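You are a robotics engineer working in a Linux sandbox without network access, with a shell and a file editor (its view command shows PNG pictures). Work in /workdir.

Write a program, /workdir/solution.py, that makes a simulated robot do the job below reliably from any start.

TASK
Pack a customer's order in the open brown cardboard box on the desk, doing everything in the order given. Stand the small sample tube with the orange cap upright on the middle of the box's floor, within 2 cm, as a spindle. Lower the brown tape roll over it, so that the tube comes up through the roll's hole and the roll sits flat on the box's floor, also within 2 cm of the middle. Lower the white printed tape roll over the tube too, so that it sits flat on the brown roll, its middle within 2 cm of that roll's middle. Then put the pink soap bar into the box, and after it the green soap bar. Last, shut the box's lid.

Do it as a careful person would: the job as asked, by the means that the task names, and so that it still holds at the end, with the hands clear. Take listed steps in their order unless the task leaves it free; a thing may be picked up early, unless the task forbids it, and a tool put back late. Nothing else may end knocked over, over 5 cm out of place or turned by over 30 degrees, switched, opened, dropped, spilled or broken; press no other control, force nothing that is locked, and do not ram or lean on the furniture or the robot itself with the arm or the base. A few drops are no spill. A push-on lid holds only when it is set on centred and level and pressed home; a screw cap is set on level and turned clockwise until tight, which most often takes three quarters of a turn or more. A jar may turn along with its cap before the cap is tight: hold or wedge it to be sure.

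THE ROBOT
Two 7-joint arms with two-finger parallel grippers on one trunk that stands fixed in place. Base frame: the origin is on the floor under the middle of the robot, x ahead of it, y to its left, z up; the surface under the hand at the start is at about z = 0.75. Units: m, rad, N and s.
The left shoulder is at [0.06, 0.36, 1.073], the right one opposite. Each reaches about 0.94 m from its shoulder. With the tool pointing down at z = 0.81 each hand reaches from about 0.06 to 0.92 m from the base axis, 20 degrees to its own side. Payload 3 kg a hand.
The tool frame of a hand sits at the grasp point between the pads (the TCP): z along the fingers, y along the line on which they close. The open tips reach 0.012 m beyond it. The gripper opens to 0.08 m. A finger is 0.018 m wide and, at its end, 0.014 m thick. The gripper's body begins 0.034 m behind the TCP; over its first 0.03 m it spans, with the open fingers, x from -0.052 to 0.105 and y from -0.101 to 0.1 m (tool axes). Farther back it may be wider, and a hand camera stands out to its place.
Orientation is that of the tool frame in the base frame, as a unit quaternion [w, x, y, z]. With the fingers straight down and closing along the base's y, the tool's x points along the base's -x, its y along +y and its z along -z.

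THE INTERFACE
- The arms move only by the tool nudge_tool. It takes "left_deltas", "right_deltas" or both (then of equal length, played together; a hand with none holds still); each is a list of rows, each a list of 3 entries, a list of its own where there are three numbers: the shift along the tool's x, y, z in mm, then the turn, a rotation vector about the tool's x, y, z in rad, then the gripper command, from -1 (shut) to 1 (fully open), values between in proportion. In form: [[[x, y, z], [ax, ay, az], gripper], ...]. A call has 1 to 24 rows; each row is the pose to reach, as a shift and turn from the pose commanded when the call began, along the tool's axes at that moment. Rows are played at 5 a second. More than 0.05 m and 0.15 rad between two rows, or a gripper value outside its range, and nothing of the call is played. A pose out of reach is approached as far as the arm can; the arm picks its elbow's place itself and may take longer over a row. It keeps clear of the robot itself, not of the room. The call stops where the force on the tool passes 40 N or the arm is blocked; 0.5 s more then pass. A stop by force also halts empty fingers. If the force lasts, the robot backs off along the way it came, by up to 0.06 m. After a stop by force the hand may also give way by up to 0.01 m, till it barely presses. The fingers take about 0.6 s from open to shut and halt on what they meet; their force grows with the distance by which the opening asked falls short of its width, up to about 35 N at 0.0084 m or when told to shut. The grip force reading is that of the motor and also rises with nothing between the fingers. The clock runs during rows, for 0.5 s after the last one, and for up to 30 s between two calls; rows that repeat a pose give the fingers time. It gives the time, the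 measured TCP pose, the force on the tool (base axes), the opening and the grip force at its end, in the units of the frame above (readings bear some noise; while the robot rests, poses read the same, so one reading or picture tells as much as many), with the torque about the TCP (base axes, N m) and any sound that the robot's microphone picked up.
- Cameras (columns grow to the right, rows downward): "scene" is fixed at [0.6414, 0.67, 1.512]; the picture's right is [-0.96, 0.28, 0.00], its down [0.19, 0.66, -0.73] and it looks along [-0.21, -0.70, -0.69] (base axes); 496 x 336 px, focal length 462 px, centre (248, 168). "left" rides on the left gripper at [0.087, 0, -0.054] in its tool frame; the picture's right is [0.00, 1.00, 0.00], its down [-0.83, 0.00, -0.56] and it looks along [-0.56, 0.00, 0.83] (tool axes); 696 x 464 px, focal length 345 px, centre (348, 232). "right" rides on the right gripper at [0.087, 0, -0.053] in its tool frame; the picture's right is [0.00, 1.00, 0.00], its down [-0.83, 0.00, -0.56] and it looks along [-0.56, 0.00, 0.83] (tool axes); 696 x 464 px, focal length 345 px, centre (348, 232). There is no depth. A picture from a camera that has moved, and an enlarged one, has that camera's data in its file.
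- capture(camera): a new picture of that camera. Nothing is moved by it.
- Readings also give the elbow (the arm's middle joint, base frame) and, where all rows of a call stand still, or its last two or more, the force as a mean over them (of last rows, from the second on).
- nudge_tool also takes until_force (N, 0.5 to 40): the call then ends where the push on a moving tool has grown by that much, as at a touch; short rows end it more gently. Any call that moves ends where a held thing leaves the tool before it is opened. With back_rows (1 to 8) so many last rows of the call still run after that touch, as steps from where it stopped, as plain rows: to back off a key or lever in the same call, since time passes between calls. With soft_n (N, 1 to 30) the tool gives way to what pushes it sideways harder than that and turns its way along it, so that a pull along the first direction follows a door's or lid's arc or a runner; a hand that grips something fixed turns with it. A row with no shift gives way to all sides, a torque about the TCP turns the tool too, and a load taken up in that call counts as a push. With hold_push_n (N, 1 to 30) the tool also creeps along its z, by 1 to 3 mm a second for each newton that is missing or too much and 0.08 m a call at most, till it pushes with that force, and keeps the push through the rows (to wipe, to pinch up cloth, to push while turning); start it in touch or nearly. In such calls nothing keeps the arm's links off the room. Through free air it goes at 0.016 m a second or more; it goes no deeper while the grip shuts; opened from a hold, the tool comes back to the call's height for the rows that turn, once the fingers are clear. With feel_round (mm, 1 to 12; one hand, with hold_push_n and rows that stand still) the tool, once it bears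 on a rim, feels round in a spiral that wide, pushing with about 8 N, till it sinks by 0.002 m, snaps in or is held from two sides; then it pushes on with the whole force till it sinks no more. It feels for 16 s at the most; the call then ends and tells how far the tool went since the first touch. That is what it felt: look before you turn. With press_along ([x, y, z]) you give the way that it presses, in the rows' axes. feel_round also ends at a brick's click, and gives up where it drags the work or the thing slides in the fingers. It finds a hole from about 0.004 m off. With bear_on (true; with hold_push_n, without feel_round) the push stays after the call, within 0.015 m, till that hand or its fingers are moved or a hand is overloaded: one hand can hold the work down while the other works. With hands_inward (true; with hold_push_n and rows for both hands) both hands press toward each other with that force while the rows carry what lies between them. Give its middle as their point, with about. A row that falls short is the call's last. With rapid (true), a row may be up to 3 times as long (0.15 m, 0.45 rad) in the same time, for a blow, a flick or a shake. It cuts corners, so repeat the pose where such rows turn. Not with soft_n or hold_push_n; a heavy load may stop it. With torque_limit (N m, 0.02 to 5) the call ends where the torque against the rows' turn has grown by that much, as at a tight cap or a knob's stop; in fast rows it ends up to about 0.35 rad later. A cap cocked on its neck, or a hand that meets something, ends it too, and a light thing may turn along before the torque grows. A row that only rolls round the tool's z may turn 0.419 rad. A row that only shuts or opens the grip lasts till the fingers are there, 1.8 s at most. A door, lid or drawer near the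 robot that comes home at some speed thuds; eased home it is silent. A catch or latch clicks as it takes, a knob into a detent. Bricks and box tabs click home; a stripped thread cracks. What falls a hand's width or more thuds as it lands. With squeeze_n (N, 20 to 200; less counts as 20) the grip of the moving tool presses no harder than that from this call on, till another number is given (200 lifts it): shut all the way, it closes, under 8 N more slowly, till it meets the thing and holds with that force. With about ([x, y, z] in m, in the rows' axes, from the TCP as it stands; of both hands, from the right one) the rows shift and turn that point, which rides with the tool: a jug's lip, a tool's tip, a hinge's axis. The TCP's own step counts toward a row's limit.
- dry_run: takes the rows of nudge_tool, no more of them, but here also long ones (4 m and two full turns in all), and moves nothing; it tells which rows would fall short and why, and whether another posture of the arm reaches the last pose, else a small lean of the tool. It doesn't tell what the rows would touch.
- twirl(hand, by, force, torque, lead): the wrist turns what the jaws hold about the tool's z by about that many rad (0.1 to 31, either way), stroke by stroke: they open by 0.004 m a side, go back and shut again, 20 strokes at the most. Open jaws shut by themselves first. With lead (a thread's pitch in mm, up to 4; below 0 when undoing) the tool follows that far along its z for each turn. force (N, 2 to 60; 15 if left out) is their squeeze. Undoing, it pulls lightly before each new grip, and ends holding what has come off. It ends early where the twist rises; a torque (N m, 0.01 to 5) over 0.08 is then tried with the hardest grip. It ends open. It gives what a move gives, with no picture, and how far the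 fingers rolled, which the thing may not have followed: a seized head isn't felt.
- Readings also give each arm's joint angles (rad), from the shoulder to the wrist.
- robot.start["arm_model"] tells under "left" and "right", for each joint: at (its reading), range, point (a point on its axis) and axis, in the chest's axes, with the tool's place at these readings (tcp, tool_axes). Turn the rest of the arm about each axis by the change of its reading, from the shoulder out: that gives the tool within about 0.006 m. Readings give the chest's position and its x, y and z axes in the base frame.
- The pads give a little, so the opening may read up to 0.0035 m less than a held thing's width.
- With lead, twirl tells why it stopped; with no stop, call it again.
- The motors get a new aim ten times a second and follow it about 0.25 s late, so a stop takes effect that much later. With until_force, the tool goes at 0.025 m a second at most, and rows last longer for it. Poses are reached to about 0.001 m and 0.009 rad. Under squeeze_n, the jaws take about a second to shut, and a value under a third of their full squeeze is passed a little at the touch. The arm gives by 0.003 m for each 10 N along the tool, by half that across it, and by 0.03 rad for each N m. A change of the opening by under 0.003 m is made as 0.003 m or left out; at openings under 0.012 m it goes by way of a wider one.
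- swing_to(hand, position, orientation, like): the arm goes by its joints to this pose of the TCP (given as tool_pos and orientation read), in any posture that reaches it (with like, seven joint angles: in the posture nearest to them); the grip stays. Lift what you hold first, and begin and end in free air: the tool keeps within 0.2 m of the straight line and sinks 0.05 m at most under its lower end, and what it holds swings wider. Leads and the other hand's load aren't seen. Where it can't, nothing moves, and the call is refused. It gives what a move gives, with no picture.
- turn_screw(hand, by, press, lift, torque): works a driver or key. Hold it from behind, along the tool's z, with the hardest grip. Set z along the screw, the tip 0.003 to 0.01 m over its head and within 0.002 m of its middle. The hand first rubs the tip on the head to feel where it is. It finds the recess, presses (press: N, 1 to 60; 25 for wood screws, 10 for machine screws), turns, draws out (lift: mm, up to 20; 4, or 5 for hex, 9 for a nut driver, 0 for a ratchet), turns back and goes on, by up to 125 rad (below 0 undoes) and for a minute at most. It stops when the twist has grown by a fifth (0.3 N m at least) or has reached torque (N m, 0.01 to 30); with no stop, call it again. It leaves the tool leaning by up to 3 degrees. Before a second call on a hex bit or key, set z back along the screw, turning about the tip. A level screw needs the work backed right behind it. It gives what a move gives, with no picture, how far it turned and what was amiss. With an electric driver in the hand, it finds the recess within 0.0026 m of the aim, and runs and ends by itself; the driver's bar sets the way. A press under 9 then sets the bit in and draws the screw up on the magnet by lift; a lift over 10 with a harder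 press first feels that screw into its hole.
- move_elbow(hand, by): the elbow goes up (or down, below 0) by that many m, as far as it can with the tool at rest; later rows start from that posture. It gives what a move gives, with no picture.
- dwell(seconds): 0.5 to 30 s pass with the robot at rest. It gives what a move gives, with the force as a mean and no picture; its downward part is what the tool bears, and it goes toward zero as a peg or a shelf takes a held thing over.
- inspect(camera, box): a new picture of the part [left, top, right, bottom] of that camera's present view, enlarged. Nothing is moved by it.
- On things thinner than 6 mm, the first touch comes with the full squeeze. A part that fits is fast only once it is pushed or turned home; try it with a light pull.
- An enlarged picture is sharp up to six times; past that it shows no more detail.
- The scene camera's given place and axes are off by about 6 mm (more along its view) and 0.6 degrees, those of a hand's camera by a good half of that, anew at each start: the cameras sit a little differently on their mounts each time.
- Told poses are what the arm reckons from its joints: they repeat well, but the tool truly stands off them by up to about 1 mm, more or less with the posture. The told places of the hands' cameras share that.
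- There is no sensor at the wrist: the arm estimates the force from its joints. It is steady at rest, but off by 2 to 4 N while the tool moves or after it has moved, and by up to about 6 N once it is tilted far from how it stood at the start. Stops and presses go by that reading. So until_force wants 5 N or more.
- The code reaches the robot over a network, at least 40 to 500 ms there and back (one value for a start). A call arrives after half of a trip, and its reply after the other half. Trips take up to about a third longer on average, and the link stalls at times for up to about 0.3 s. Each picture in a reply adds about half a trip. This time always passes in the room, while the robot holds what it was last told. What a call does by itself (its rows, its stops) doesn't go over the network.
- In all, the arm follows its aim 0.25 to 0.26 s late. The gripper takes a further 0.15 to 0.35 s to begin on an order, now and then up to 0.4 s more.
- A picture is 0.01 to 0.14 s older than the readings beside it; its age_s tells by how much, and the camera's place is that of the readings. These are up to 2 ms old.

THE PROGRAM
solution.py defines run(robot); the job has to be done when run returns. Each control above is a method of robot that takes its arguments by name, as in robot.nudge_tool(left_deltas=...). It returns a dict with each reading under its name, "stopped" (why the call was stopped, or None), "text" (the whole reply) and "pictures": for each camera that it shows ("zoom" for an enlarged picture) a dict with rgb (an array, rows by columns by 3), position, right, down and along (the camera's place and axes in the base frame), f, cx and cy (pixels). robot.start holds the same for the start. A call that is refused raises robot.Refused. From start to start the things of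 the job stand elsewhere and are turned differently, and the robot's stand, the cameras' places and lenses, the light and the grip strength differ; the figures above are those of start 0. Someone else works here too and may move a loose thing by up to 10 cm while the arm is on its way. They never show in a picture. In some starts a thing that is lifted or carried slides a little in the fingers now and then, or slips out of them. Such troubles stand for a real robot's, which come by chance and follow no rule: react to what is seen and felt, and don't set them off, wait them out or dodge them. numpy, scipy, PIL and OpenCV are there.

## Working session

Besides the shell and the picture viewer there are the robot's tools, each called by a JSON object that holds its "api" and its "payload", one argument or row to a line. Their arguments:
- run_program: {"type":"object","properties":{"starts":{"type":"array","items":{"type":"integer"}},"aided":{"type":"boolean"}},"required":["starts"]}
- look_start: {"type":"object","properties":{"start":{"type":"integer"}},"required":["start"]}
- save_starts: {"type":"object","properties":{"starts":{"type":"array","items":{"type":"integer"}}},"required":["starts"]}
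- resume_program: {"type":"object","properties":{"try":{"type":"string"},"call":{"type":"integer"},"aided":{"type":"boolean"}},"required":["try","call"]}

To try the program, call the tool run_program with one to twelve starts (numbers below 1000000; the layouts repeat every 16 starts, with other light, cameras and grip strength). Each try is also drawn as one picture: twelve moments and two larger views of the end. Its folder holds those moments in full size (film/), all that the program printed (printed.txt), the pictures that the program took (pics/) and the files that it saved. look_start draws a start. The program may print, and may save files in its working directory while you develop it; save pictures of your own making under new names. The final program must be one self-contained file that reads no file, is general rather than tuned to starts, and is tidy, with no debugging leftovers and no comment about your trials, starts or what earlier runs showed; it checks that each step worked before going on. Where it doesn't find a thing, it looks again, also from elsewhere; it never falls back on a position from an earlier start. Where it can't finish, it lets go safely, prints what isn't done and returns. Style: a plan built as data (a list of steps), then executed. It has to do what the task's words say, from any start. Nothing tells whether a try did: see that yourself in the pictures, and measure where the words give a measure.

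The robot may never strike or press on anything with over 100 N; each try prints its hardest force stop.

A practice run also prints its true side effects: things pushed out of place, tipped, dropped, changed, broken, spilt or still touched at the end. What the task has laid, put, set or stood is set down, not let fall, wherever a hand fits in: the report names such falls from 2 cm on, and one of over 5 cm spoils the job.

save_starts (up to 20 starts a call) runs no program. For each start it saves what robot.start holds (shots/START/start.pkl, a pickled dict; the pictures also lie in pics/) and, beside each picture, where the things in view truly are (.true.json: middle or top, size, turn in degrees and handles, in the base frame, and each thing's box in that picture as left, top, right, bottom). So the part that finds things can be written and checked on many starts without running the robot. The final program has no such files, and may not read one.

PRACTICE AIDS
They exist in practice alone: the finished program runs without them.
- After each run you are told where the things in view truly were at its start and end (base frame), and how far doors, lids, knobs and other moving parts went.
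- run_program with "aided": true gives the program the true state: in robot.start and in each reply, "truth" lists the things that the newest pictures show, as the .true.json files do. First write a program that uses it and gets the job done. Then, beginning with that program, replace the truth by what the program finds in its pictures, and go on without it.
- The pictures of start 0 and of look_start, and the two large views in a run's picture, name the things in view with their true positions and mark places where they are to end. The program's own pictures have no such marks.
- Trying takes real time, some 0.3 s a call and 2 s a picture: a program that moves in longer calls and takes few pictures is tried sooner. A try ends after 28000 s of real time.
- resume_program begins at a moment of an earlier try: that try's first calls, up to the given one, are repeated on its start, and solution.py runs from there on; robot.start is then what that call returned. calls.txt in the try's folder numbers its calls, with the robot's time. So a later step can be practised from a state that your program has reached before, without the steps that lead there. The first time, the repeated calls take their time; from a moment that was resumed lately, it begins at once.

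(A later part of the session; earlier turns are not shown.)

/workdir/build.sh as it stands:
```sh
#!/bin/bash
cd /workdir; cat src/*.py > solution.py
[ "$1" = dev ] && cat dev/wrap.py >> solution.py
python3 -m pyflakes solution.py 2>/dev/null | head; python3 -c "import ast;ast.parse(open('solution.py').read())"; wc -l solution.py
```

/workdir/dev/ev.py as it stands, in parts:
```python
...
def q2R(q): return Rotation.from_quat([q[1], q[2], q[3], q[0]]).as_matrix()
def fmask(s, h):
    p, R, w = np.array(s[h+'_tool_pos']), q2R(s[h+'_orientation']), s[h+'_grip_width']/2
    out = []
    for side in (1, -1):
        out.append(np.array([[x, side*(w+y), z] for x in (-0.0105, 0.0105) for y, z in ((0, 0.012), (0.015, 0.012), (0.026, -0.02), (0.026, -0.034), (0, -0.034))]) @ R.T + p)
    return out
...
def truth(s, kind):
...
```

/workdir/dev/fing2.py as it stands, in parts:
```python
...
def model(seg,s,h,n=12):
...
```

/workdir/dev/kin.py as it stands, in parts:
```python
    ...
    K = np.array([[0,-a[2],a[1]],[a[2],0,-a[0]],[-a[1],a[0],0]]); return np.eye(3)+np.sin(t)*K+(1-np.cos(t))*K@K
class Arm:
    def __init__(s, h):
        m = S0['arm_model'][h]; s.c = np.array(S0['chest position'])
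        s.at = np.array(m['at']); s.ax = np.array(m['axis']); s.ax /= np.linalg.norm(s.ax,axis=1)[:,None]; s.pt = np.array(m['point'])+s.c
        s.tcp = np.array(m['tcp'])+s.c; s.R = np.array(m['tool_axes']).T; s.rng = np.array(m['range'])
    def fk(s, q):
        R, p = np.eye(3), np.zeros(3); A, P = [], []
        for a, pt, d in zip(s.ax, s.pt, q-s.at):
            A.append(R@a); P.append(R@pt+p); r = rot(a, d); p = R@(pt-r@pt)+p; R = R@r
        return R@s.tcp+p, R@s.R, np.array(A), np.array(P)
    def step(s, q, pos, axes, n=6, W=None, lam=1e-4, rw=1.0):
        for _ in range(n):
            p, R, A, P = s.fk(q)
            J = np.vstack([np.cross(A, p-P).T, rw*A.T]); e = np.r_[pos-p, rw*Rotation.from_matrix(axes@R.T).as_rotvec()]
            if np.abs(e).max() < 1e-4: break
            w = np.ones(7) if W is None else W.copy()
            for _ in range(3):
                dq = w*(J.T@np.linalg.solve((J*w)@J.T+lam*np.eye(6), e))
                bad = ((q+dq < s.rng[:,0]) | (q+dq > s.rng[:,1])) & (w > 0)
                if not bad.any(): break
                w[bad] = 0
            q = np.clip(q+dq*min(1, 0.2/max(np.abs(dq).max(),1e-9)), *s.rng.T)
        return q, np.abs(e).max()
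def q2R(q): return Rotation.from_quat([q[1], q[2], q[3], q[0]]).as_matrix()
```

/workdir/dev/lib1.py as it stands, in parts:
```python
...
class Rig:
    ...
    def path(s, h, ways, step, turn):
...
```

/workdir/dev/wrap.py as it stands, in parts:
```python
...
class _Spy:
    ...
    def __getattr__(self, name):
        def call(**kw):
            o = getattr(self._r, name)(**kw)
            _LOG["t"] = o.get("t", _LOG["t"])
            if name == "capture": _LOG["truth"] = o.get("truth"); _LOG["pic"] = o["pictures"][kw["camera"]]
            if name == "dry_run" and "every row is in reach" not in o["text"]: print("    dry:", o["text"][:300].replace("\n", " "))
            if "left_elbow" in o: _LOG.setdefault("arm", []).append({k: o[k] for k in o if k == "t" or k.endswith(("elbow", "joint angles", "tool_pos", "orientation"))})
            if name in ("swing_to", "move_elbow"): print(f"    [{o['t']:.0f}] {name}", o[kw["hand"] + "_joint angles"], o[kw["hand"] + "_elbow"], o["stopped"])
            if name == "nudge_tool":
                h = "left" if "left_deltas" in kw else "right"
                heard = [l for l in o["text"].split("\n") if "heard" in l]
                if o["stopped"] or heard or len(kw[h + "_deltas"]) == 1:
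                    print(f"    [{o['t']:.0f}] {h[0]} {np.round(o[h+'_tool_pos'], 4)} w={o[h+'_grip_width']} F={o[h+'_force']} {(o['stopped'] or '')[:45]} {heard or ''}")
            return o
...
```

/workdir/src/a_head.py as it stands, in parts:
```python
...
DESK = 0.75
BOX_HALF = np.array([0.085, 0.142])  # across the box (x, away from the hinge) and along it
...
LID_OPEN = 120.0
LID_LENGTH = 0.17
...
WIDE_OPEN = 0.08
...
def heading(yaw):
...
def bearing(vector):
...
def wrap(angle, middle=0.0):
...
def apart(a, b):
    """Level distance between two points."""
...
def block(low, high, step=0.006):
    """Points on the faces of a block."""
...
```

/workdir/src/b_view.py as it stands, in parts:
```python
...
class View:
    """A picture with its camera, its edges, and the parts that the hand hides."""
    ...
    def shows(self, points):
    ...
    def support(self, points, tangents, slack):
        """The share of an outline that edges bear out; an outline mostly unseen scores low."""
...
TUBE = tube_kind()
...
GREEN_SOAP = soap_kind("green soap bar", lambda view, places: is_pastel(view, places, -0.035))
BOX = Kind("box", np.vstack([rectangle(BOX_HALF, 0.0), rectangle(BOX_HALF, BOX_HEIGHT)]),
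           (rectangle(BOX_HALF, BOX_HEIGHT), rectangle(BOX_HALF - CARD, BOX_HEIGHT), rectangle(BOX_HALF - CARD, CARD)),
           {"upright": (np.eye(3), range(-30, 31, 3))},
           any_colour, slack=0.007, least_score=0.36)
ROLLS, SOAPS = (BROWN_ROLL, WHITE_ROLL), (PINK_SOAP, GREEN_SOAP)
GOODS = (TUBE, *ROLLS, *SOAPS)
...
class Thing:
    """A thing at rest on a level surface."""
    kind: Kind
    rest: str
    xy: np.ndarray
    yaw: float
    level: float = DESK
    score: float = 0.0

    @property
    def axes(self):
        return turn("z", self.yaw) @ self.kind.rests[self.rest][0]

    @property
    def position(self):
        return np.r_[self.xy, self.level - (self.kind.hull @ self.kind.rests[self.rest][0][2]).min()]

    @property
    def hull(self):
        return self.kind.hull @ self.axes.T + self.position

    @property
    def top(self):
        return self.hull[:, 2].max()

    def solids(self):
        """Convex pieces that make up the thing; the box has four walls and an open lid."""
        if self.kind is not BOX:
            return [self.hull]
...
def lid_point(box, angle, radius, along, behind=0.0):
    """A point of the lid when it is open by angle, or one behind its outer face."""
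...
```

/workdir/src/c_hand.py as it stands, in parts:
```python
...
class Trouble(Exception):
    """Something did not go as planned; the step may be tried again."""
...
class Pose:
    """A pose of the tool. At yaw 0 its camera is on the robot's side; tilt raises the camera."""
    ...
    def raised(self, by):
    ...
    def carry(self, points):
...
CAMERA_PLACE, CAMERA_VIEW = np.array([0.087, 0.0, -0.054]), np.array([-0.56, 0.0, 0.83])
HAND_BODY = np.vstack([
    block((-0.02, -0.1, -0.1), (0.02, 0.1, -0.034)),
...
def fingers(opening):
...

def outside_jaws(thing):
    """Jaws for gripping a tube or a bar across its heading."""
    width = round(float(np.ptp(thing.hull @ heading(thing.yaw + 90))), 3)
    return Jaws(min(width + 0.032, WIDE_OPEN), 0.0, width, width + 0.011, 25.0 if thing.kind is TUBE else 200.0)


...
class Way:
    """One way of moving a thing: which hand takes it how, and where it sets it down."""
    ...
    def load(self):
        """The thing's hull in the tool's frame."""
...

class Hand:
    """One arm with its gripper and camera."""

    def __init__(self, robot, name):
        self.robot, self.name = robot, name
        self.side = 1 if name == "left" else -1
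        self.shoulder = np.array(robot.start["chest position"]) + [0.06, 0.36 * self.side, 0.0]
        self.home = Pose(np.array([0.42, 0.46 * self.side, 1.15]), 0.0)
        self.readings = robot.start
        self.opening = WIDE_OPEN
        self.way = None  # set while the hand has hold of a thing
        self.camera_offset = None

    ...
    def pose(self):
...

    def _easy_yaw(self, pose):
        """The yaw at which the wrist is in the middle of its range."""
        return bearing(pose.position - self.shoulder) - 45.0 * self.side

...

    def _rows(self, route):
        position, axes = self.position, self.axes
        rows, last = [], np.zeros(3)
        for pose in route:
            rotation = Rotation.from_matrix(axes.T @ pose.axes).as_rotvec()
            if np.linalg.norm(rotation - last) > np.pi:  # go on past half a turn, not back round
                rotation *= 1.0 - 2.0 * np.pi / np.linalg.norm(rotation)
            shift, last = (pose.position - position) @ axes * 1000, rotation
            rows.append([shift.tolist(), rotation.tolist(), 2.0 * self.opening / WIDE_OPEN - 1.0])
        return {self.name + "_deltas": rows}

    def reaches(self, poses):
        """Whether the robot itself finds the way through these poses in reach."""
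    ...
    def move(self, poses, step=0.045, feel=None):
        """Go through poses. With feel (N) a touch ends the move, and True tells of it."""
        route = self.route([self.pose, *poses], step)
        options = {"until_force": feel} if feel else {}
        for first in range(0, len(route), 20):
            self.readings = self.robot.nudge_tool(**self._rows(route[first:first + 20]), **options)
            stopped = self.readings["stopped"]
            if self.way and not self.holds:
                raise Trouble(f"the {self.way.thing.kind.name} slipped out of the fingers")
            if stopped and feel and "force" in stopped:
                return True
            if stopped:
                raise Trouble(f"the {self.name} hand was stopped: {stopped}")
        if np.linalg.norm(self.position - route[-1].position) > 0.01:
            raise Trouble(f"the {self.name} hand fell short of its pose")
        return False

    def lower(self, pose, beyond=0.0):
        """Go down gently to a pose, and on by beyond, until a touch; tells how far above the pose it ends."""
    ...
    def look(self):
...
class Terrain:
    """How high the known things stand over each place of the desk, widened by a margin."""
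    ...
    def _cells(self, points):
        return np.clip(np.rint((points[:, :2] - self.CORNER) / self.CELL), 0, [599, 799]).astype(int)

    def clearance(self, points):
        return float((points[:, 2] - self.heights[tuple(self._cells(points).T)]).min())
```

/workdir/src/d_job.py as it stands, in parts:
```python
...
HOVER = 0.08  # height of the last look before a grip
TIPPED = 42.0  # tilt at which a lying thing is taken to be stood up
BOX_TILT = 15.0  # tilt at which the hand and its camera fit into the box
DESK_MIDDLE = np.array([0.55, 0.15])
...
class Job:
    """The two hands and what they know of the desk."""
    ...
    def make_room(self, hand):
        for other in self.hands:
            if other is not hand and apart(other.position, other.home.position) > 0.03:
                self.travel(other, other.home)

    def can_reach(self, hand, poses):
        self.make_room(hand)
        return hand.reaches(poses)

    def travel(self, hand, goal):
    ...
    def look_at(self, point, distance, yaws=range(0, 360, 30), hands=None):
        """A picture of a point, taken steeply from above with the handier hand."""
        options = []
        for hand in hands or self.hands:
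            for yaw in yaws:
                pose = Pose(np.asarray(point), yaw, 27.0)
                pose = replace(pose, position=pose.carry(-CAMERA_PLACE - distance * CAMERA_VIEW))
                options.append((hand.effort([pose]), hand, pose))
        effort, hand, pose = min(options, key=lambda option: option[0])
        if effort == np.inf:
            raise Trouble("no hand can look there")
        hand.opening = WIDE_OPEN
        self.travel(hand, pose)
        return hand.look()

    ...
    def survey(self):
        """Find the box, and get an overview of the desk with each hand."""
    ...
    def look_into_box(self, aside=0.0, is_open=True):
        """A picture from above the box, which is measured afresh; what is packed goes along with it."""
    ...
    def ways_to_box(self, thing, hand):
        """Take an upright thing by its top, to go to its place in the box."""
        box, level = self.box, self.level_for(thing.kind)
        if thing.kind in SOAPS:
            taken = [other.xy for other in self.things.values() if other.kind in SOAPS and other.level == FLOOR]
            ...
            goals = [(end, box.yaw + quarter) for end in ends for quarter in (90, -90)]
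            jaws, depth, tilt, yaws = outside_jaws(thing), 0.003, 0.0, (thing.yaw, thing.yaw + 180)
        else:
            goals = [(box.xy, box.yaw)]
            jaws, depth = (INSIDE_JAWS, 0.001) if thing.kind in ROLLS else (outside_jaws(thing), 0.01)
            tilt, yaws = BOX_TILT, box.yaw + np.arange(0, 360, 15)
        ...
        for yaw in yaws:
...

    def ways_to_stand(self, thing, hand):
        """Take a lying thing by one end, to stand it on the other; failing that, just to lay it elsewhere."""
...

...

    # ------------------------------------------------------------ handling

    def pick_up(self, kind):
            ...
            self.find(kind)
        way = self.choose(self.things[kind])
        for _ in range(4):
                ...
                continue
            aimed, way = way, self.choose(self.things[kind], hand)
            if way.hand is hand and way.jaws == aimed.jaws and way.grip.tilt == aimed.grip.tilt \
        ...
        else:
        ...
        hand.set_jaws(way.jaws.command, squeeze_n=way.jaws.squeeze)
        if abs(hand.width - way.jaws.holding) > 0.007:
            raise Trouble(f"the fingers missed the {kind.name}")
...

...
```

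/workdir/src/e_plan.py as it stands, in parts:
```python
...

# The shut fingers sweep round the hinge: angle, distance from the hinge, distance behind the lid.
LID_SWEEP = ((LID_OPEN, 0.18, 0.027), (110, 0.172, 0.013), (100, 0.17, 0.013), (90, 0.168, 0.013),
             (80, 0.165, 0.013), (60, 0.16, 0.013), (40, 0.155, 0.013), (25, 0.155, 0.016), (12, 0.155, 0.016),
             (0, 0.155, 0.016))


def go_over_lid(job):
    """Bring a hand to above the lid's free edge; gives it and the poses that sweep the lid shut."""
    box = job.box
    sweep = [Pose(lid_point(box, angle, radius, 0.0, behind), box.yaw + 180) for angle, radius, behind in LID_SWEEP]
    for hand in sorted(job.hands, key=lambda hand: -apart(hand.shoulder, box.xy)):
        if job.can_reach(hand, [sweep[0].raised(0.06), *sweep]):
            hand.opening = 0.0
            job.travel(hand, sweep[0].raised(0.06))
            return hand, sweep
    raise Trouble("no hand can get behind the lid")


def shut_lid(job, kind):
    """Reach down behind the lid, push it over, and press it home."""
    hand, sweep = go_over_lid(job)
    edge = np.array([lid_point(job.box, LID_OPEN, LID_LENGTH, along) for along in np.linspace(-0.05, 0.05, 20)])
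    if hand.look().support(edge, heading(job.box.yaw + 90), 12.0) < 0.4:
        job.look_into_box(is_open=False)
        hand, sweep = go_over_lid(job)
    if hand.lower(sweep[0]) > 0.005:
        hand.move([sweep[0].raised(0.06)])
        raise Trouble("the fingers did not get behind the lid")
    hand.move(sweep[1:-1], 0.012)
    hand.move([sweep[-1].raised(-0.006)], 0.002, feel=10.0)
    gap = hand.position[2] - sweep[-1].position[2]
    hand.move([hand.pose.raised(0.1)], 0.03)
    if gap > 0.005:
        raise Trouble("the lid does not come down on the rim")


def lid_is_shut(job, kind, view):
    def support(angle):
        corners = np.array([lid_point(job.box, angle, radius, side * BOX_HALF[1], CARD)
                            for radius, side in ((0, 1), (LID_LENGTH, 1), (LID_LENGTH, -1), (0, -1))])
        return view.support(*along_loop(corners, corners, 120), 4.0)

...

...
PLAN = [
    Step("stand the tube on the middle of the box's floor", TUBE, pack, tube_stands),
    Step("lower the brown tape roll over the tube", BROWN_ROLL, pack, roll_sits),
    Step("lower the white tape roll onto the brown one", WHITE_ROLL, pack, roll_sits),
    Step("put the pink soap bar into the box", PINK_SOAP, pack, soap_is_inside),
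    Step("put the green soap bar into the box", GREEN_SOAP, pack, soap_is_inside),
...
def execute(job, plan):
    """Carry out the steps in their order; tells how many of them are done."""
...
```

```bash
cd /workdir && cp -r src /workdir/dev/src_014 && python3 - <<'EOF'
def sub(path, old, new):
    s = open(path).read()
    assert s.count(old) == 1, (path, old[:60], s.count(old))
    open(path, 'w').write(s.replace(old, new))
def between(path, a, b, new):
    s = open(path).read(); i = s.index(a); j = s.index(b, i)
    open(path, 'w').write(s[:i] + new + s[j:])
B,C,D,E,W='src/b_view.py','src/c_hand.py','src/d_job.py','src/e_plan.py','dev/wrap.py'

sub(C, '''class Hand:
''', '''class Arm:
    """A model of an arm's joints (in rad), to foresee how it will follow the tool."""

    def __init__(self, model, chest):
        self.zero, self.limits = np.array(model["at"]), np.array(model["range"])
        self.axes = np.array(model["axis"]) / np.linalg.norm(model["axis"], axis=1, keepdims=True)
        self.points, self.tcp = np.add(model["point"], chest), np.add(model["tcp"], chest)
        self.tool_axes = np.array(model["tool_axes"]).T

    def place(self, angles):
        """For rows of joint angles: the joints' axes and points, the TCP and the tool's axes."""
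        turned, moved = np.tile(np.eye(3), (len(angles), 1, 1)), 0.0
        axes, points = [], []
        for axis, point, angle in zip(self.axes, self.points, (angles - self.zero).T):
            axes.append(turned @ axis)
            points.append(turned @ point + moved)
            turned = turned @ Rotation.from_rotvec(np.outer(angle, axis)).as_matrix()
            moved = points[-1] - turned @ point
        return np.stack(axes, 1), np.stack(points, 1), turned @ self.tcp + moved, turned @ self.tool_axes

    def follow(self, angles, positions, tool_axes):
        """The least change of rows of angles that takes the tool to nearby poses.

        Also gives the miss that is left, how nimble the arm is there, and points along its links."""
        for _ in range(2):
            axes, points, tcp, present = self.place(angles)
            error = np.c_[positions - tcp, Rotation.from_matrix(tool_axes @ present.transpose(0, 2, 1)).as_rotvec()]
            slopes = np.concatenate([np.cross(axes, tcp[:, None] - points), axes], 2)
            square = slopes.transpose(0, 2, 1) @ slopes
            angles = angles + (slopes @ np.linalg.solve(square + 1e-4 * np.eye(6), error[..., None]))[..., 0]
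        shoulder, elbow, wrist = points[:, 1], points[:, 3], points[:, 5]
        links = np.vstack([np.linspace(shoulder, elbow, 5)[2:], np.linspace(elbow, wrist, 8)])
        return angles, np.linalg.norm(error[:, :3], axis=1), np.sqrt(np.abs(np.linalg.det(square))), links


class Hand:
''')
sub(C, '''        self.shoulder = np.array(robot.start["chest position"]) + [0.06, 0.36 * self.side, 0.0]
''', '''        self.arm = Arm(robot.start["arm_model"][name], robot.start["chest position"])
''')
sub(C, '''    @property
    def holds(self):
        return self.way is not None and abs(self.width - self.way.jaws.command) > 0.006
''', '''    @property
    def joints(self):
        return np.array(self.readings[self.name + "_joint angles"])

    @property
    def holds(self):
        return self.way is not None and abs(self.width - self.way.jaws.holding) < 0.007

    @property
    def is_parked(self):
        return apart(self.position, self.home.position) < 0.03
''')
between(C, '    def _easy_yaw', '    def _rows', '''    def _marks(self, poses):
        """Poses as rows of numbers, each yaw counted so that the wrist need not pass its stop."""
        middles = [bearing(pose.position - self.arm.points[0]) - 45.0 * self.side for pose in poses]
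        return np.array([[*pose.position, wrap(pose.yaw, middle), pose.tilt] for pose, middle in zip(poses, middles)])

    def route(self, poses, step, swing=8.0):
        """Poses at most step and swing apart, from the first of poses (left out) through the others."""
        marks, route = self._marks(poses), []
        for start, end in zip(marks, marks[1:]):
            span = end - start
            count = int(np.ceil(max(np.linalg.norm(span[:3]) / step, np.linalg.norm(span[3:]) / swing, 1.0) - 1e-6))
            route += [Pose(mark[:3], *mark[3:]) for mark in np.linspace(start, end, count + 1)[1:]]
        return route

    def efforts(self, tours, things):
        """A cost for each list of poses, gone through from here; infinite if the arm cannot do it well.

        The arm moves its joints as little as it can. Where it is clumsy its elbow swings out and down."""
        terrain, here = Terrain(things, LINK_RADIUS, DESK), self.pose
        marks = np.stack([self._marks([here, *tour]) for tour in tours], 1)
        angles = np.tile(self.joints, (len(tours), 1))
        travel, strain = np.zeros(len(tours)), np.zeros(len(tours))
        for start, end in zip(marks, marks[1:]):
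            count = int(np.ceil(np.abs((end - start) / [0.04, 0.04, 0.04, 12.0, 8.0]).max() + 1e-6))
            for mark in np.linspace(start, end, count + 1)[1:]:
                axes = Rotation.from_euler("ZY", mark[:, 3:] + [0.0, 180.0], degrees=True).as_matrix()
                before, (angles, miss, nimble, links) = angles, self.arm.follow(angles, mark[:, :3], axes)
                spare = np.minimum(angles - self.arm.limits[:, 0], self.arm.limits[:, 1] - angles).min(1)
                room = terrain.gaps(links).min(0) - LINK_RADIUS
                travel += np.linalg.norm(angles - before, axis=1)
                strain = np.max([strain, miss / 0.01, (0.06 - nimble) / 0.04, (0.35 - spare) / 0.3,
                                 (0.05 - room) / 0.045, (np.abs(angles[:, 2]) - 0.6) / 0.8], axis=0)
        return np.where(strain < 1.0, 0.04 * travel + strain ** 2, np.inf)

    def raise_elbow(self):
        """Bring the elbow back up if it has drifted aside. A shoulder that has turned over is undone at home."""
        if abs(self.joints[2]) > np.pi / 2 and self.is_parked:
            self.readings = self.robot.swing_to(hand=self.name, position=self.position.tolist(), like=self.arm.zero.tolist(),
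                                                orientation=self.readings[self.name + "_orientation"])
        if abs(self.joints[2]) > 0.45:
            self.readings = self.robot.move_elbow(hand=self.name, by=0.3)

''')
sub(C, '''            if self.way and not self.holds:
''', '''            if self.way and (not self.holds or "left the tool" in (stopped or "")):
''')
sub(C, '''        return np.clip(np.rint((points[:, :2] - self.CORNER) / self.CELL), 0, [599, 799]).astype(int)

    def clearance(self, points):
        return float((points[:, 2] - self.heights[tuple(self._cells(points).T)]).min())
''', '''        return np.clip(np.rint((points[..., :2] - self.CORNER) / self.CELL), 0, [599, 799]).astype(int)

    def gaps(self, points):
        cells = self._cells(points)
        return points[..., 2] - self.heights[cells[..., 0], cells[..., 1]]

    def clearance(self, points):
        return float(self.gaps(points).min())
''')
sub(C, '''HAND_BODY = np.vstack([''', '''LINK_RADIUS = 0.06
HAND_BODY = np.vstack([''')

sub(D, '''TIPPED = 42.0  # tilt at which a lying thing is taken to be stood up
''', '''STANDING_TILTS = ((-15.0, 75.0), (42.0, -48.0))  # at which a lying thing is taken, and stood on its end
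''')
sub(D, '''            if other is not hand and apart(other.position, other.home.position) > 0.03:
                self.travel(other, other.home)

    def can_reach(self, hand, poses):
        self.make_room(hand)
        return hand.reaches(poses)
''', '''            if other is not hand and not other.is_parked:
                self.travel(other, other.home)

    def easiest(self, options):
        """Of options (hand, poses, drawback), the index of the easiest that the robot finds in reach."""
        costs = np.array([drawback for _, _, drawback in options], float)
        for hand, other in zip(self.hands, self.hands[::-1]):
            own = [index for index, option in enumerate(options) if option[0] is hand]
            if own:
                if abs(hand.joints[2]) > np.pi / 2:
                    self.make_room(other)
                hand.raise_elbow()
                costs[own] += hand.efforts([options[index][1] for index in own], self.things.values())
                costs[own] += 0.0 if other.is_parked else 0.3
        for index in np.argsort(costs)[:min(8, np.isfinite(costs).sum())]:
            hand, poses, _ = options[index]
            self.make_room(hand)
            if hand.reaches(poses):
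                return index
        return None
''')
between(D, '        options = []\n        for hand in hands or', '        hand.opening = WIDE_OPEN', '''        poses = [Pose(np.asarray(point), yaw, 27.0) for yaw in yaws]
        poses = [replace(pose, position=pose.carry(-CAMERA_PLACE - distance * CAMERA_VIEW)) for pose in poses]
        options = [(hand, [pose], 0.0) for hand in hands or self.hands for pose in poses]
        best = self.easiest(options)
        if best is None:
            raise Trouble("no hand can look there")
        hand, (pose,), _ = options[best]
''')
between(D, '    def ways_to_stand', '    # ------------------------------------------------------------ handling', '''    def ways_to_spots(self, thing, hand, grip, rest, tilt, drawback=0.0):
        """Ways to set a thing down on the desk, with the tool at another tilt, and to rest so."""
        jaws = outside_jaws(thing, grip.yaw)
        for spot in [*self.spots.values()] or [thing.xy]:
            for yaw in range(0, 360, 30):
                result = replace(thing, rest=rest, xy=spot, yaw=thing.yaw + yaw - grip.yaw, level=DESK)
                goal = Pose(result.position, yaw, tilt)
                goal = replace(goal, position=goal.carry((grip.position - thing.position) @ grip.axes))
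                yield Way(hand, jaws, thing, grip, result, goal, drawback + abs(spot[0] - DESK_MIDDLE[0]))

    def ways_to_stand(self, thing, hand):
        """Take a lying thing by one end (a tube by its cap), and stand it on the other."""
        for end in (thing.yaw,) if thing.kind is TUBE else (thing.yaw, thing.yaw + 180):
            inset = ((thing.hull - thing.position) @ heading(end)).max() - 0.012
            point = np.r_[thing.xy, max(thing.level + 0.018, thing.top - 0.016)] + inset * heading(end)
            for before, after in STANDING_TILTS:
                grip = Pose(point, end if after < before else end + 180, before)
                yield from self.ways_to_spots(thing, hand, grip, "upright", after)

    def ways_to_shift(self, thing, hand):
        """Take a tube or a bar in any way that fits, just to set it down where there is more room."""
        point = np.r_[thing.hull[:, :2].mean(0), max(thing.level + 0.018, thing.top - 0.006)]
        for yaw in thing.yaw + np.arange(0, 360, 90):
            for tilt in (0.0, 20.0, 40.0):
                for way in self.ways_to_spots(thing, hand, Pose(point, yaw, tilt), thing.rest, tilt):
                    if way.jaws.holding < 0.06 and apart(way.result.xy, thing.xy) > 0.04:
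                        yield way

    def choose(self, thing):
        """The easiest way to move a thing on that is in reach and leaves room round the hand."""
        others = [other for other in self.things.values() if other.kind is not thing.kind]
        roomy, tight = Terrain(others, 0.02, 0.0), Terrain(others, 0.004, 0.0)
        for family in (self.ways_to_box if thing.rest == "upright" else self.ways_to_stand, self.ways_to_shift):
            ways, options = [], []
            for way in (way for hand in self.hands for way in family(thing, hand)):
                shape = np.vstack([HAND_BODY, *fingers(way.jaws.approach)])
                points = [way.grip.carry(shape)]
                poses = [way.grip.raised(HOVER), way.grip, way.goal.raised(HOVER), way.goal]
                if way.result.level == DESK:
                    on_top = Pose(np.r_[way.result.xy, way.result.top], way.goal.yaw)
                    points += [way.goal.carry(shape), on_top.carry(shape), way.result.hull]
                    poses += [on_top.raised(HOVER)]
                if tight.clearance(np.vstack(points)) > 0.001:
                    ways.append(way)
                    options.append((way.hand, poses, way.drawback + (roomy.clearance(np.vstack(points)) < 0.01)))
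            best = self.easiest(options)
            if best is not None:
                return ways[best]
        raise Trouble(f"no hand can get at the {thing.kind.name}")

''')
sub(D, 'self.choose(self.things[kind], hand)', 'self.choose(self.things[kind])')
sub(D, 'if abs(hand.width - way.jaws.holding) > 0.007:', 'if not hand.holds:')
sub(C, '''def outside_jaws(thing):
    """Jaws for gripping a tube or a bar across its heading."""
    width = round(float(np.ptp(thing.hull @ heading(thing.yaw + 90))), 3)''', '''def outside_jaws(thing, yaw):
    """Jaws for gripping a tube or a bar with the tool at this yaw."""
    width = round(float(np.ptp(thing.hull @ heading(yaw + 90))), 3)''')
sub(D, 'outside_jaws(thing), 0.003', 'outside_jaws(thing, thing.yaw), 0.003')
sub(D, '(outside_jaws(thing), 0.01)', '(outside_jaws(thing, 0.0), 0.01)')

between(E, '# The shut fingers sweep', 'def lid_is_shut', '''# The shut fingers sweep round the hinge: angle, distance from the hinge, distance behind the lid.
LID_SWEEP = ((110, 0.172, 0.013), (100, 0.17, 0.013), (90, 0.168, 0.013), (80, 0.165, 0.013), (60, 0.16, 0.013),
             (40, 0.155, 0.013), (25, 0.155, 0.016), (12, 0.155, 0.016), (0, 0.155, 0.016))


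def lid_sweep(box, opened):
    return [Pose(lid_point(box, angle, radius, 0.0, behind), box.yaw + 180)
            for angle, radius, behind in ((opened, 0.18, 0.027), *LID_SWEEP)]


def look_at_lid(job):
    """Bring a hand over the open lid's free edge; gives the hand and the lid's angle, if the edge shows."""
    box, sweep = job.box, lid_sweep(job.box, LID_OPEN)
    best = job.easiest([(hand, [sweep[0].raised(0.06), *sweep], 0.0) for hand in job.hands])
    if best is None:
        raise Trouble("no hand can get behind the lid")
    hand = job.hands[best]
    hand.opening = 0.0
    job.travel(hand, sweep[0].raised(0.06))
    angles = np.arange(108, 135)
    edges = np.array([[lid_point(box, angle, LID_LENGTH, along) for along in np.linspace(-0.05, 0.05, 20)]
                      for angle in angles])
    scores = hand.look().support(edges, heading(box.yaw + 90), 4.0)
    return hand, angles[scores.argmax()] if scores.max() > 0.4 else None


def shut_lid(job, kind):
    """Reach down behind the lid, push it over, and press it home."""
    hand, opened = look_at_lid(job)
    if opened is None or abs(opened - LID_OPEN) > 3:
        job.look_into_box(is_open=False)
        hand, opened = look_at_lid(job)
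    sweep = lid_sweep(job.box, opened or LID_OPEN)
    if hand.lower(sweep[0]) > 0.005:
        hand.move([sweep[0].raised(0.06)])
        raise Trouble("the fingers did not get behind the lid")
    hand.move(sweep[1:-1], 0.012)
    hand.move([sweep[-1].raised(-0.006)], 0.002, feel=10.0)
    gap = hand.position[2] - sweep[-1].position[2]
    hand.move([hand.pose.raised(0.1)], 0.03)
    if gap > 0.005:
        raise Trouble("the lid does not come down on the rim")


''')
EOF
./build.sh dev; cat > /tmp/t.py <<'EOF'
import sys; sys.path.insert(0,'/workdir/dev')
from ev import *
np.set_printoptions(precision=2, suppress=True, linewidth=200)
S0 = pickle.load(open('/workdir/shots/0/start.pkl','rb'))
for run,h in (('014_start41','right'),('014_start36','left'),('014_start42','left')):
    A=pickle.load(open(f'/workdir/runs/{run}/arm.pkl','rb')); arm=Arm(S0['arm_model'][h],S0['chest position'])
    q=np.array([a[h+'_joint angles'] for a in A]); ax,pt,tcp,R=arm.place(q)
    print('fk err', np.abs(tcp-[a[h+'_tool_pos'] for a in A]).max()*1000, 'elbow', np.abs(pt[:,3]-[a[h+'_elbow'] for a in A]).max()*1000)
    _,miss,nim,links=arm.follow(q,tcp,R); last=None
    for a,n,qq,p in zip(A,nim,q,tcp):
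        if a['t']<400 and (last is None or np.abs(qq-last).max()>0.6): print(run[-2:],round(a['t']),p,qq,'%.3f'%n); last=qq
for n in (52,):
    for r in sorted(glob.glob('/workdir/runs/014_*')):
        for f in sorted(glob.glob(r+'/v*.pkl')):
            d=pickle.load(open(f,'rb'))
            if d['pose'][4]>0.005: continue
            t=[t for t in d['truth'] if t['name']=='toner box' and 'centre' in t]
            if not t: continue
            box=Thing(BOX,'upright',np.array(t[0]['centre'][:2]),t[0]['yaw']-90); v=View(d['pic'],d['offset'],d['hidden'])
            angles=np.arange(108,135); edges=np.array([[lid_point(box,a,LID_LENGTH,s) for s in np.linspace(-0.05,0.05,20)] for a in angles])
            s=v.support(edges,heading(box.yaw+90),4.0); print(f[-20:],angles[s.argmax()],round(s.max(),2)); break
EOF
python3 /tmp/t.py
```

```text
1275 solution.py
fk err 1.5029933519024319 elbow 0.8224400063629594
41 2 [ 0.58 -0.25  1.19] [ 0.1  -0.1   0.1   1.86  0.01  1.37  0.2 ] 0.096
41 13 [ 0.63 -0.02  1.01] [0.26 0.58 0.21 1.4  0.27 1.45 0.91] 0.100
41 17 [ 0.42 -0.46  1.15] [-0.07 -0.59 -0.17  2.43 -0.1   1.29 -0.19] 0.074
41 171 [0.51 0.1  0.89] [ 0.67  0.56  0.29  1.83 -1.01  1.04 -0.95] 0.105
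41 186 [ 0.46 -0.06  0.87] [-0.22  0.79  0.84  1.83 -0.09  1.46 -2.44] 0.101
41 198 [ 0.43 -0.38  1.11] [-1.03 -0.96  0.74  2.58  0.77  1.36 -1.34] 0.061
41 239 [ 0.35 -0.1   1.02] [-0.99 -1.15  1.25  2.29  0.97  1.98 -0.16] 0.075
41 248 [ 0.71 -0.07  0.85] [-1.7  -1.31  1.99  1.62  0.55  0.73 -1.91] 0.104
41 256 [ 0.42 -0.46  1.15] [-1.51 -1.05  0.85  2.37  0.71  1.61 -0.96] 0.075
41 279 [ 0.7  -0.1   0.98] [-1.71 -0.91  1.94  1.75  0.58  0.83 -2.34] 0.092
41 293 [ 0.42 -0.46  1.15] [-1.51 -1.06  0.85  2.37  0.72  1.62 -0.96] 0.075
41 316 [ 0.7  -0.1   0.98] [-1.71 -0.92  1.94  1.75  0.59  0.83 -2.35] 0.093
41 331 [ 0.48 -0.11  1.02] [-1.42 -1.03  1.47  1.94  0.93  1.93 -0.2 ] 0.088
41 343 [ 0.71 -0.08  0.96] [-1.75 -0.94  2.    1.72  0.62  0.74 -2.46] 0.091
41 347 [ 0.71 -0.07  0.85] [-1.73 -1.38  1.94  1.52  0.58  0.88 -1.83] 0.108
41 357 [ 0.48 -0.12  1.02] [-1.43 -1.04  1.46  1.93  0.94  1.94 -0.21] 0.089
41 369 [ 0.72 -0.08  0.97] [-1.75 -0.94  1.99  1.72  0.63  0.75 -2.48] 0.091
41 374 [ 0.72 -0.07  0.85] [-1.74 -1.39  1.94  1.5   0.58  0.9  -1.82] 0.108
41 383 [ 0.48 -0.12  1.02] [-1.43 -1.04  1.46  1.94  0.94  1.94 -0.22] 0.089
41 394 [ 0.72 -0.08  0.96] [-1.74 -0.95  1.99  1.72  0.64  0.75 -2.48] 0.092
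41 399 [ 0.71 -0.07  0.85] [-1.72 -1.39  1.93  1.52  0.61  0.87 -1.85] 0.108
fk err 1.2319805160199704 elbow 0.9892784235910335
36 2 [0.5  0.2  1.17] [ 0.17 -0.29  0.16  2.13  0.05  1.3   0.31] 0.089
36 29 [0.63 0.23 1.01] [0.12 0.39 0.02 1.66 0.27 1.47 0.59] 0.108
36 75 [ 0.35 -0.14  0.83] [0.7  0.54 0.31 2.   0.1  0.76 0.96] 0.085
36 83 [ 0.39 -0.14  1.02] [0.58 0.37 0.35 1.71 0.27 1.36 0.88] 0.102
36 122 [ 0.35 -0.14  0.81] [0.71 0.58 0.3  2.   0.09 0.73 0.95] 0.086
36 132 [ 0.39 -0.14  1.02] [0.58 0.38 0.34 1.7  0.27 1.37 0.87] 0.103
36 144 [0.53 0.18 0.81] [0.26 0.44 0.09 2.18 0.08 0.76 0.33] 0.076
36 157 [ 0.35 -0.14  0.97] [0.67 0.29 0.35 1.95 0.15 1.05 0.97] 0.091
36 184 [0.63 0.08 0.9 ] [ 0.31  0.45  0.27  2.   -1.19  0.79 -1.08] 0.085
36 187 [0.7  0.15 0.85] [ 0.06  0.66  0.17  1.8  -2.13  0.09 -1.08] 0.034
36 204 [0.53 0.17 0.87] [-0.26  0.77  0.65  1.69 -0.12  1.61 -2.67] 0.106
36 216 [0.53 0.18 0.9 ] [-0.39  0.2   0.75  2.37 -0.23  0.65 -2.61] 0.041
36 232 [ 0.36 -0.04  0.97] [ 0.07  0.01  0.85  2.34 -0.01  0.8  -0.59] 0.041
36 252 [0.42 0.46 1.15] [-0.52 -0.61  0.2   2.44  0.12  1.3  -0.38] 0.074
36 300 [0.58 0.05 0.85] [-0.1   0.83  0.58  1.61  0.16  1.26  0.85] 0.110
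36 319 [0.53 0.18 0.87] [ 2.    1.22 -1.23  2.44  2.4   0.4  -1.03] 0.042
36 331 [0.53 0.18 0.9 ] [ 1.75  0.78 -1.4   2.3   0.99  0.97 -0.29] 0.062
36 348 [ 0.38 -0.23  0.95] [ 1.9   0.79 -1.04  1.68  0.76  1.12 -0.83] 0.096
36 370 [0.42 0.46 1.15] [ 1.97  0.81 -2.46  2.4   0.48  1.44 -0.72] 0.071
fk err 1.1403065358749909 elbow 0.9193629006505333
42 3 [0.42 0.46 1.15] [ 0.03 -0.61 -0.25  2.43 -0.15  1.31 -0.13] 0.074
42 22 [0.63 0.23 1.01] [ 0.17  0.39 -0.03  1.67  0.29  1.47  0.57] 0.108
42 49 [0.55 0.05 0.82] [0.42 0.57 0.11 1.93 0.09 0.87 0.49] 0.096
42 188 [0.61 0.09 0.87] [ 0.41  0.44  0.15  2.09 -1.29  0.7  -0.99] 0.078
42 206 [0.52 0.26 0.87] [-0.56  0.6   0.65  1.97  0.12  1.37 -2.56] 0.097
42 219 [0.52 0.26 0.9 ] [-0.5   0.08  0.7   2.48 -0.09  0.6  -2.35] 0.034
42 236 [ 0.3  -0.    0.98] [-0.07 -0.38  1.05  2.55  0.45  0.84 -0.9 ] 0.036
42 245 [0.3  0.   0.84] [-0.1   0.29  0.98  2.59 -0.57  0.45 -0.15] 0.022
42 251 [0.3  0.   0.92] [-0.15 -0.19  1.17  2.6   0.29  0.64 -0.78] 0.020
42 255 [0.42 0.46 1.15] [-0.67 -0.63  0.32  2.43  0.2   1.31 -0.46] 0.073
42 272 [ 0.68 -0.04  0.86] [ 0.28  0.95  0.62  1.4  -1.37  1.24 -1.05] 0.111
42 290 [0.52 0.27 0.87] [-0.74  0.98  1.07  1.78 -0.49  1.71 -2.53] 0.101
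42 302 [0.52 0.26 0.9 ] [-1.27  0.58  1.44  2.43 -0.84  0.82 -2.35] 0.040
42 319 [ 0.33 -0.15  0.95] [ 0.09  0.42  1.04  2.09 -0.48  0.89 -0.31] 0.058
42 340 [0.42 0.46 1.15] [-0.58 -0.61  0.25  2.43  0.15  1.31 -0.41] 0.074
42 356 [ 0.15 -0.01  1.08] [ 0.55 -0.7   0.69  2.55  0.46  1.21 -1.63] 0.059
42 368 [ 0.29 -0.1   1.  ] [ 0.36 -0.02  0.74  2.3   0.01  0.85 -2.01] 0.050
42 383 [0.41 0.36 1.13] [-0.42 -0.72  0.34  2.54  0.23  1.29 -0.77] 0.066
014_start36/v029.pkl 131 0.97
014_start37/v032.pkl 122 0.97
014_start39/v025.pkl 122 0.92
014_start40/v024.pkl 121 0.97
014_start42/v023.pkl 121 0.93
014_start43/v031.pkl 121 0.89
```

```bash
cd /workdir && sed -i 's/abs(opened - LID_OPEN) > 3/abs(opened - LID_OPEN) > 4/' src/e_plan.py && cat > dev/twin.py <<'EOF'
"""Kinematic twin: runs the plan on true places with a modelled arm, to test the planning only."""
import sys, json; sys.path.insert(0,'/workdir/dev')
import ev; from ev import *
np.set_printoptions(precision=2, suppress=True, linewidth=200)
VERB = '-v' in sys.argv
class Fake:
    class Refused(Exception): pass
    def __init__(s, n):
        s.start = pickle.load(open(f'/workdir/shots/{n%16}/start.pkl','rb'))
        s.arm = {h: Arm(s.start['arm_model'][h], s.start['chest position']) for h in ('left','right')}
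        s.q = {h: np.array(s.start[h+'_joint angles']) for h in s.arm}; s.w = {h: 0.08 for h in s.arm}
        s.calls = 0; s.rows = 0; s.worst = dict(room=1, j3=0, nimble=1, spare=9, hand=1); s.where = {}; s.elbows = 0; s.swings = 0
    def read(s):
        o = {'stopped': None}; s.calls += 1
        for h in s.arm:
            _, _, p, R = s.arm[h].place(s.q[h][None]); q = Rotation.from_matrix(R[0]).as_quat()
            o.update({h+'_tool_pos': p[0].tolist(), h+'_orientation': np.roll(q,1).tolist(), h+'_joint angles': s.q[h].tolist(), h+'_grip_width': s.w[h]})
        return o
    def note(s, k, v, sign=1):
        if v*sign < s.worst[k]*sign: s.worst[k] = v; s.where[k] = s.calls
    def nudge_tool(s, until_force=None, squeeze_n=None, **kw):
        (k, rows), = kw.items(); h = k.split('_')[0]; arm = s.arm[h]
        _, _, p, R = arm.place(s.q[h][None]); T = Terrain(s.world.values(), LINK_RADIUS, DESK); T2 = Terrain([s.world[BOX]], 0.002, DESK)
        last = np.zeros(3), np.eye(3)
        for sh, rv, g in rows:
            s.rows += 1; M = Rotation.from_rotvec(rv).as_matrix()
            assert np.linalg.norm(np.array(sh)-last[0]) < 50 and Rotation.from_matrix(last[1].T@M).magnitude() < 0.15; last = np.array(sh), M
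            q, miss, nim, links = arm.follow(s.q[h][None], p+R[0]@np.array(sh)/1000, R@M); s.q[h] = q[0]
            s.note('room', T.gaps(links).min()-LINK_RADIUS); s.note('j3', abs(q[0,2]), -1); s.note('nimble', nim[0])
            s.note('spare', np.minimum(q-arm.limits[:,0], arm.limits[:,1]-q).min())
            if not s.lid: s.note('hand', T2.clearance(HAND_BODY@(R[0]@M).T+p[0]+R[0]@np.array(sh)/1000))
        hand = [x for x in s.job.hands if x.name == h][0]
        s.w[h] = hand.way.jaws.holding if hand.way else (g+1)/2*0.08
        return s.read()
    def dry_run(s, **kw): return {'text': 'every row is in reach'}
    def dwell(s, **kw): return s.read()
    def move_elbow(s, hand, by):
        arm = s.arm[hand]; q = s.q[hand][None].copy(); _, _, p, R = arm.place(q); s.elbows += 1
        for _ in range(200):
            ax, pt, tcp, _ = arm.place(q); J = np.concatenate([np.cross(ax, tcp[:,None]-pt), ax], 2)[0]
            n = np.linalg.svd(J.T)[2][-1]; dz = (np.cross(ax[0,:3], pt[0,3]-pt[0,:3])[:,2]*n[:3]).sum()
            if abs(dz) < 0.004: break
            q = arm.follow(q+0.03*n*np.sign(dz), p, R)[0]
        if VERB: print('      elbow', hand, s.q[hand], '->', q[0])
        s.q[hand] = q[0]; return s.read()
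    def swing_to(s, hand, position, orientation, like):
        s.swings += 1; q = np.array(like)[None]; arm = s.arm[hand]; p0 = arm.place(q)[2]
        for a in np.linspace(0,1,12): q = arm.follow(q, p0+(np.array(position)-p0)*a, q2R(orientation)[None])[0]
        s.q[hand] = q[0]; return s.read()
def layout(n):
    T = {}
    for f in sorted(glob.glob(f'/workdir/shots/{n%16}/**/*scene*.true.json', recursive=True)):
        d = json.load(open(f)); return d if isinstance(d, list) else d.get('things', d)
class Dummy:
    def support(s, pts, *a): return np.where(np.arange(108,135)==120, 1., 0.)
def trial(n):
    r = Fake(n); rng = np.random.default_rng(n); st = {'truth': layout(n)}; W = r.world = {}; r.lid = False
    for k in (BOX, *GOODS):
        t = truth(st, k); W[k] = Thing(k, next(iter(k.rests)), np.array(t['centre'][:2]), t['yaw']-(90 if k is BOX else 0), DESK, 0.9)
    if n >= 16:
        for k in [GOODS[rng.integers(5)], SOAPS[rng.integers(2)]] + ([BOX] if rng.random() < 0.3 else []):
            for _ in range(100):
                t = replace(W[k], xy=W[k].xy+heading(rng.uniform(0,360))[:2]*rng.uniform(0.03,0.1 if k is not BOX else 0.05), yaw=W[k].yaw+(rng.uniform(-90,90) if k is not BOX else rng.uniform(-8,8)))
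                if k is TUBE and rng.random() < 0.5: t = replace(t, rest='lying')
                if k in SOAPS and rng.random() < 0.15: t = replace(t, rest='on edge')
                foot = t.hull if k is not BOX else block([-.085,-.142,0],[.085,.142,0.01])@t.axes.T+t.position
                inbox = k is not BOX and (np.abs((t.xy-W[BOX].xy)@W[BOX].axes[:2,:2]) < BOX_HALF+0.01).all()
                if not inbox and t.xy[0] < 0.78 and t.xy[1] > -0.17 and (k is not BOX or t.xy[0] > 0.28) and Terrain([w for w in W.values() if w.kind is not k], 0.012, 0).gaps(foot*[1,1,0]).min() > -0.1: W[k] = t; break
    job = r.job = Job(r)
    def search(view, kind, middle, reach, level=DESK, rests=None, by_colour=True):
        t = W[kind]; return replace(t, score=0.9) if apart(t.xy, middle) < reach and (not rests or t.rest in rests) else None
    ev.search = search; ev.refine = lambda v, t, *a, **k: t; Hand.look = lambda s: Dummy()
    def lower(s, pose, beyond=0.0):
        s.move([pose.raised(s.position[2]-pose.position[2]), pose.raised(max(0, -beyond))], 0.02); return 0.0
    Hand.lower = lower; log = []
    def set_down(s, hand, goal, result):
        w = hand.way; log.append(f"{result.kind.name[0]}{hand.name[0].upper()}{w.grip.tilt:.0f}/{goal.tilt:.0f}")
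        if VERB: print('  ', r.calls, result.kind.name, hand.name, w.grip.position, round(wrap(w.grip.yaw)), w.grip.tilt, '->', goal.position, round(wrap(goal.yaw)), goal.tilt, hand.joints)
        _sd(s, hand, goal, result); W[result.kind] = replace(result, score=0.9)
    Job.set_down = set_down
    def holds(job, kind, view):
        if kind is GREEN_SOAP and W[kind].level > DESK: r.lid = True
        return kind is BOX and r.shut or W[kind].level > DESK
    def lid(job, kind): shut_lid(job, kind); r.shut = True
    r.shut = False
    t0 = time.process_time(); import io, contextlib; buf = io.StringIO()
    with contextlib.redirect_stdout(sys.stdout if VERB else buf):
        job.survey(); done = execute(job, [replace(s, holds=holds, act=lid if s.kind is BOX else s.act) for s in PLAN])
        for hand in job.hands: job.travel(hand, hand.home)
    tr = {l for l in buf.getvalue().split('\n') if l.startswith('Trouble')}
    print(n, 'done', done, ' '.join(log), {k: (round(float(v),3), r.where.get(k)) for k, v in r.worst.items()}, 'el', r.elbows, 'sw', r.swings, 'rows', r.rows, 'cpu %.0f' % (time.process_time()-t0), *tr, flush=True)
_sd = Job.set_down
for a in sys.argv[1:]:
    if a != '-v':
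        for n in (range(*map(int, a.split('-'))) if '-' in a else [int(a)]): trial(n)
EOF
ls shots/0 shots/0/pics; head -c 400 $(ls shots/0/pics/*scene*.true.json | head -1); timeout 550 python3 dev/twin.py 0-4
```

```text
shots/0:
pics
start.pkl

shots/0/pics:
000_left.json
000_left.png
000_left.true.json
000_right.json
000_right.png
000_right.true.json
000_scene.json
000_scene.png
000_scene.true.json
{"time_s": 0.0, "things": [{"name": "emulsion sample tube", "centre": [0.667, 0.027, 0.788], "size": [0.029, 0.029, 0.075], "yaw": 167.0, "tilt": 0, "foot_top_z": [0.75, 0.825], "box": [138, 204, 158, 238]}, {"name": "toner box", "top": [0.288, -0.098, 0.754], "size": [0.27, 0.156], "yaw": 92.0}, {"name": "brown tape roll", "centre": [0.513, -0.053, 0.774], "size": [0.116, 0.116, 0.048], "yaw": -60 done 6 tL15/15 bL15/15 wL15/15 pL-15/75 pL0/0 gL-15/75 gL0/0 {'room': (0.101, 50), 'j3': (0.725, 61), 'nimble': (0.025, 87), 'spare': (0.171, 67), 'hand': (-0.006, 87)} el 2 sw 0 rows 655 cpu 30
1 done 6 tL15/15 bL15/15 wL15/15 pL-15/75 pL0/0 gL-15/75 gL0/0 {'room': (0.114, 61), 'j3': (0.925, 60), 'nimble': (0.025, 86), 'spare': (0.171, 66), 'hand': (-0.006, 86)} el 3 sw 0 rows 641 cpu 29
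2 done 6 tL15/15 bL15/15 wL15/15 pL-15/75 pL0/0 gL-15/75 gL0/0 {'room': (0.088, 49), 'j3': (0.876, 96), 'nimble': (0.02, 89), 'spare': (0.17, 67), 'hand': (-0.006, 86)} el 5 sw 0 rows 699 cpu 30
3 done 6 tL15/15 bL15/15 wL15/15 pL-15/75 pL0/0 gL-15/75 gR0/0 {'room': (0.048, 51), 'j3': (0.831, 60), 'nimble': (0.036, 96), 'spare': (0.073, 66), 'hand': (-0.006, 85)} el 2 sw 0 rows 664 cpu 29
```

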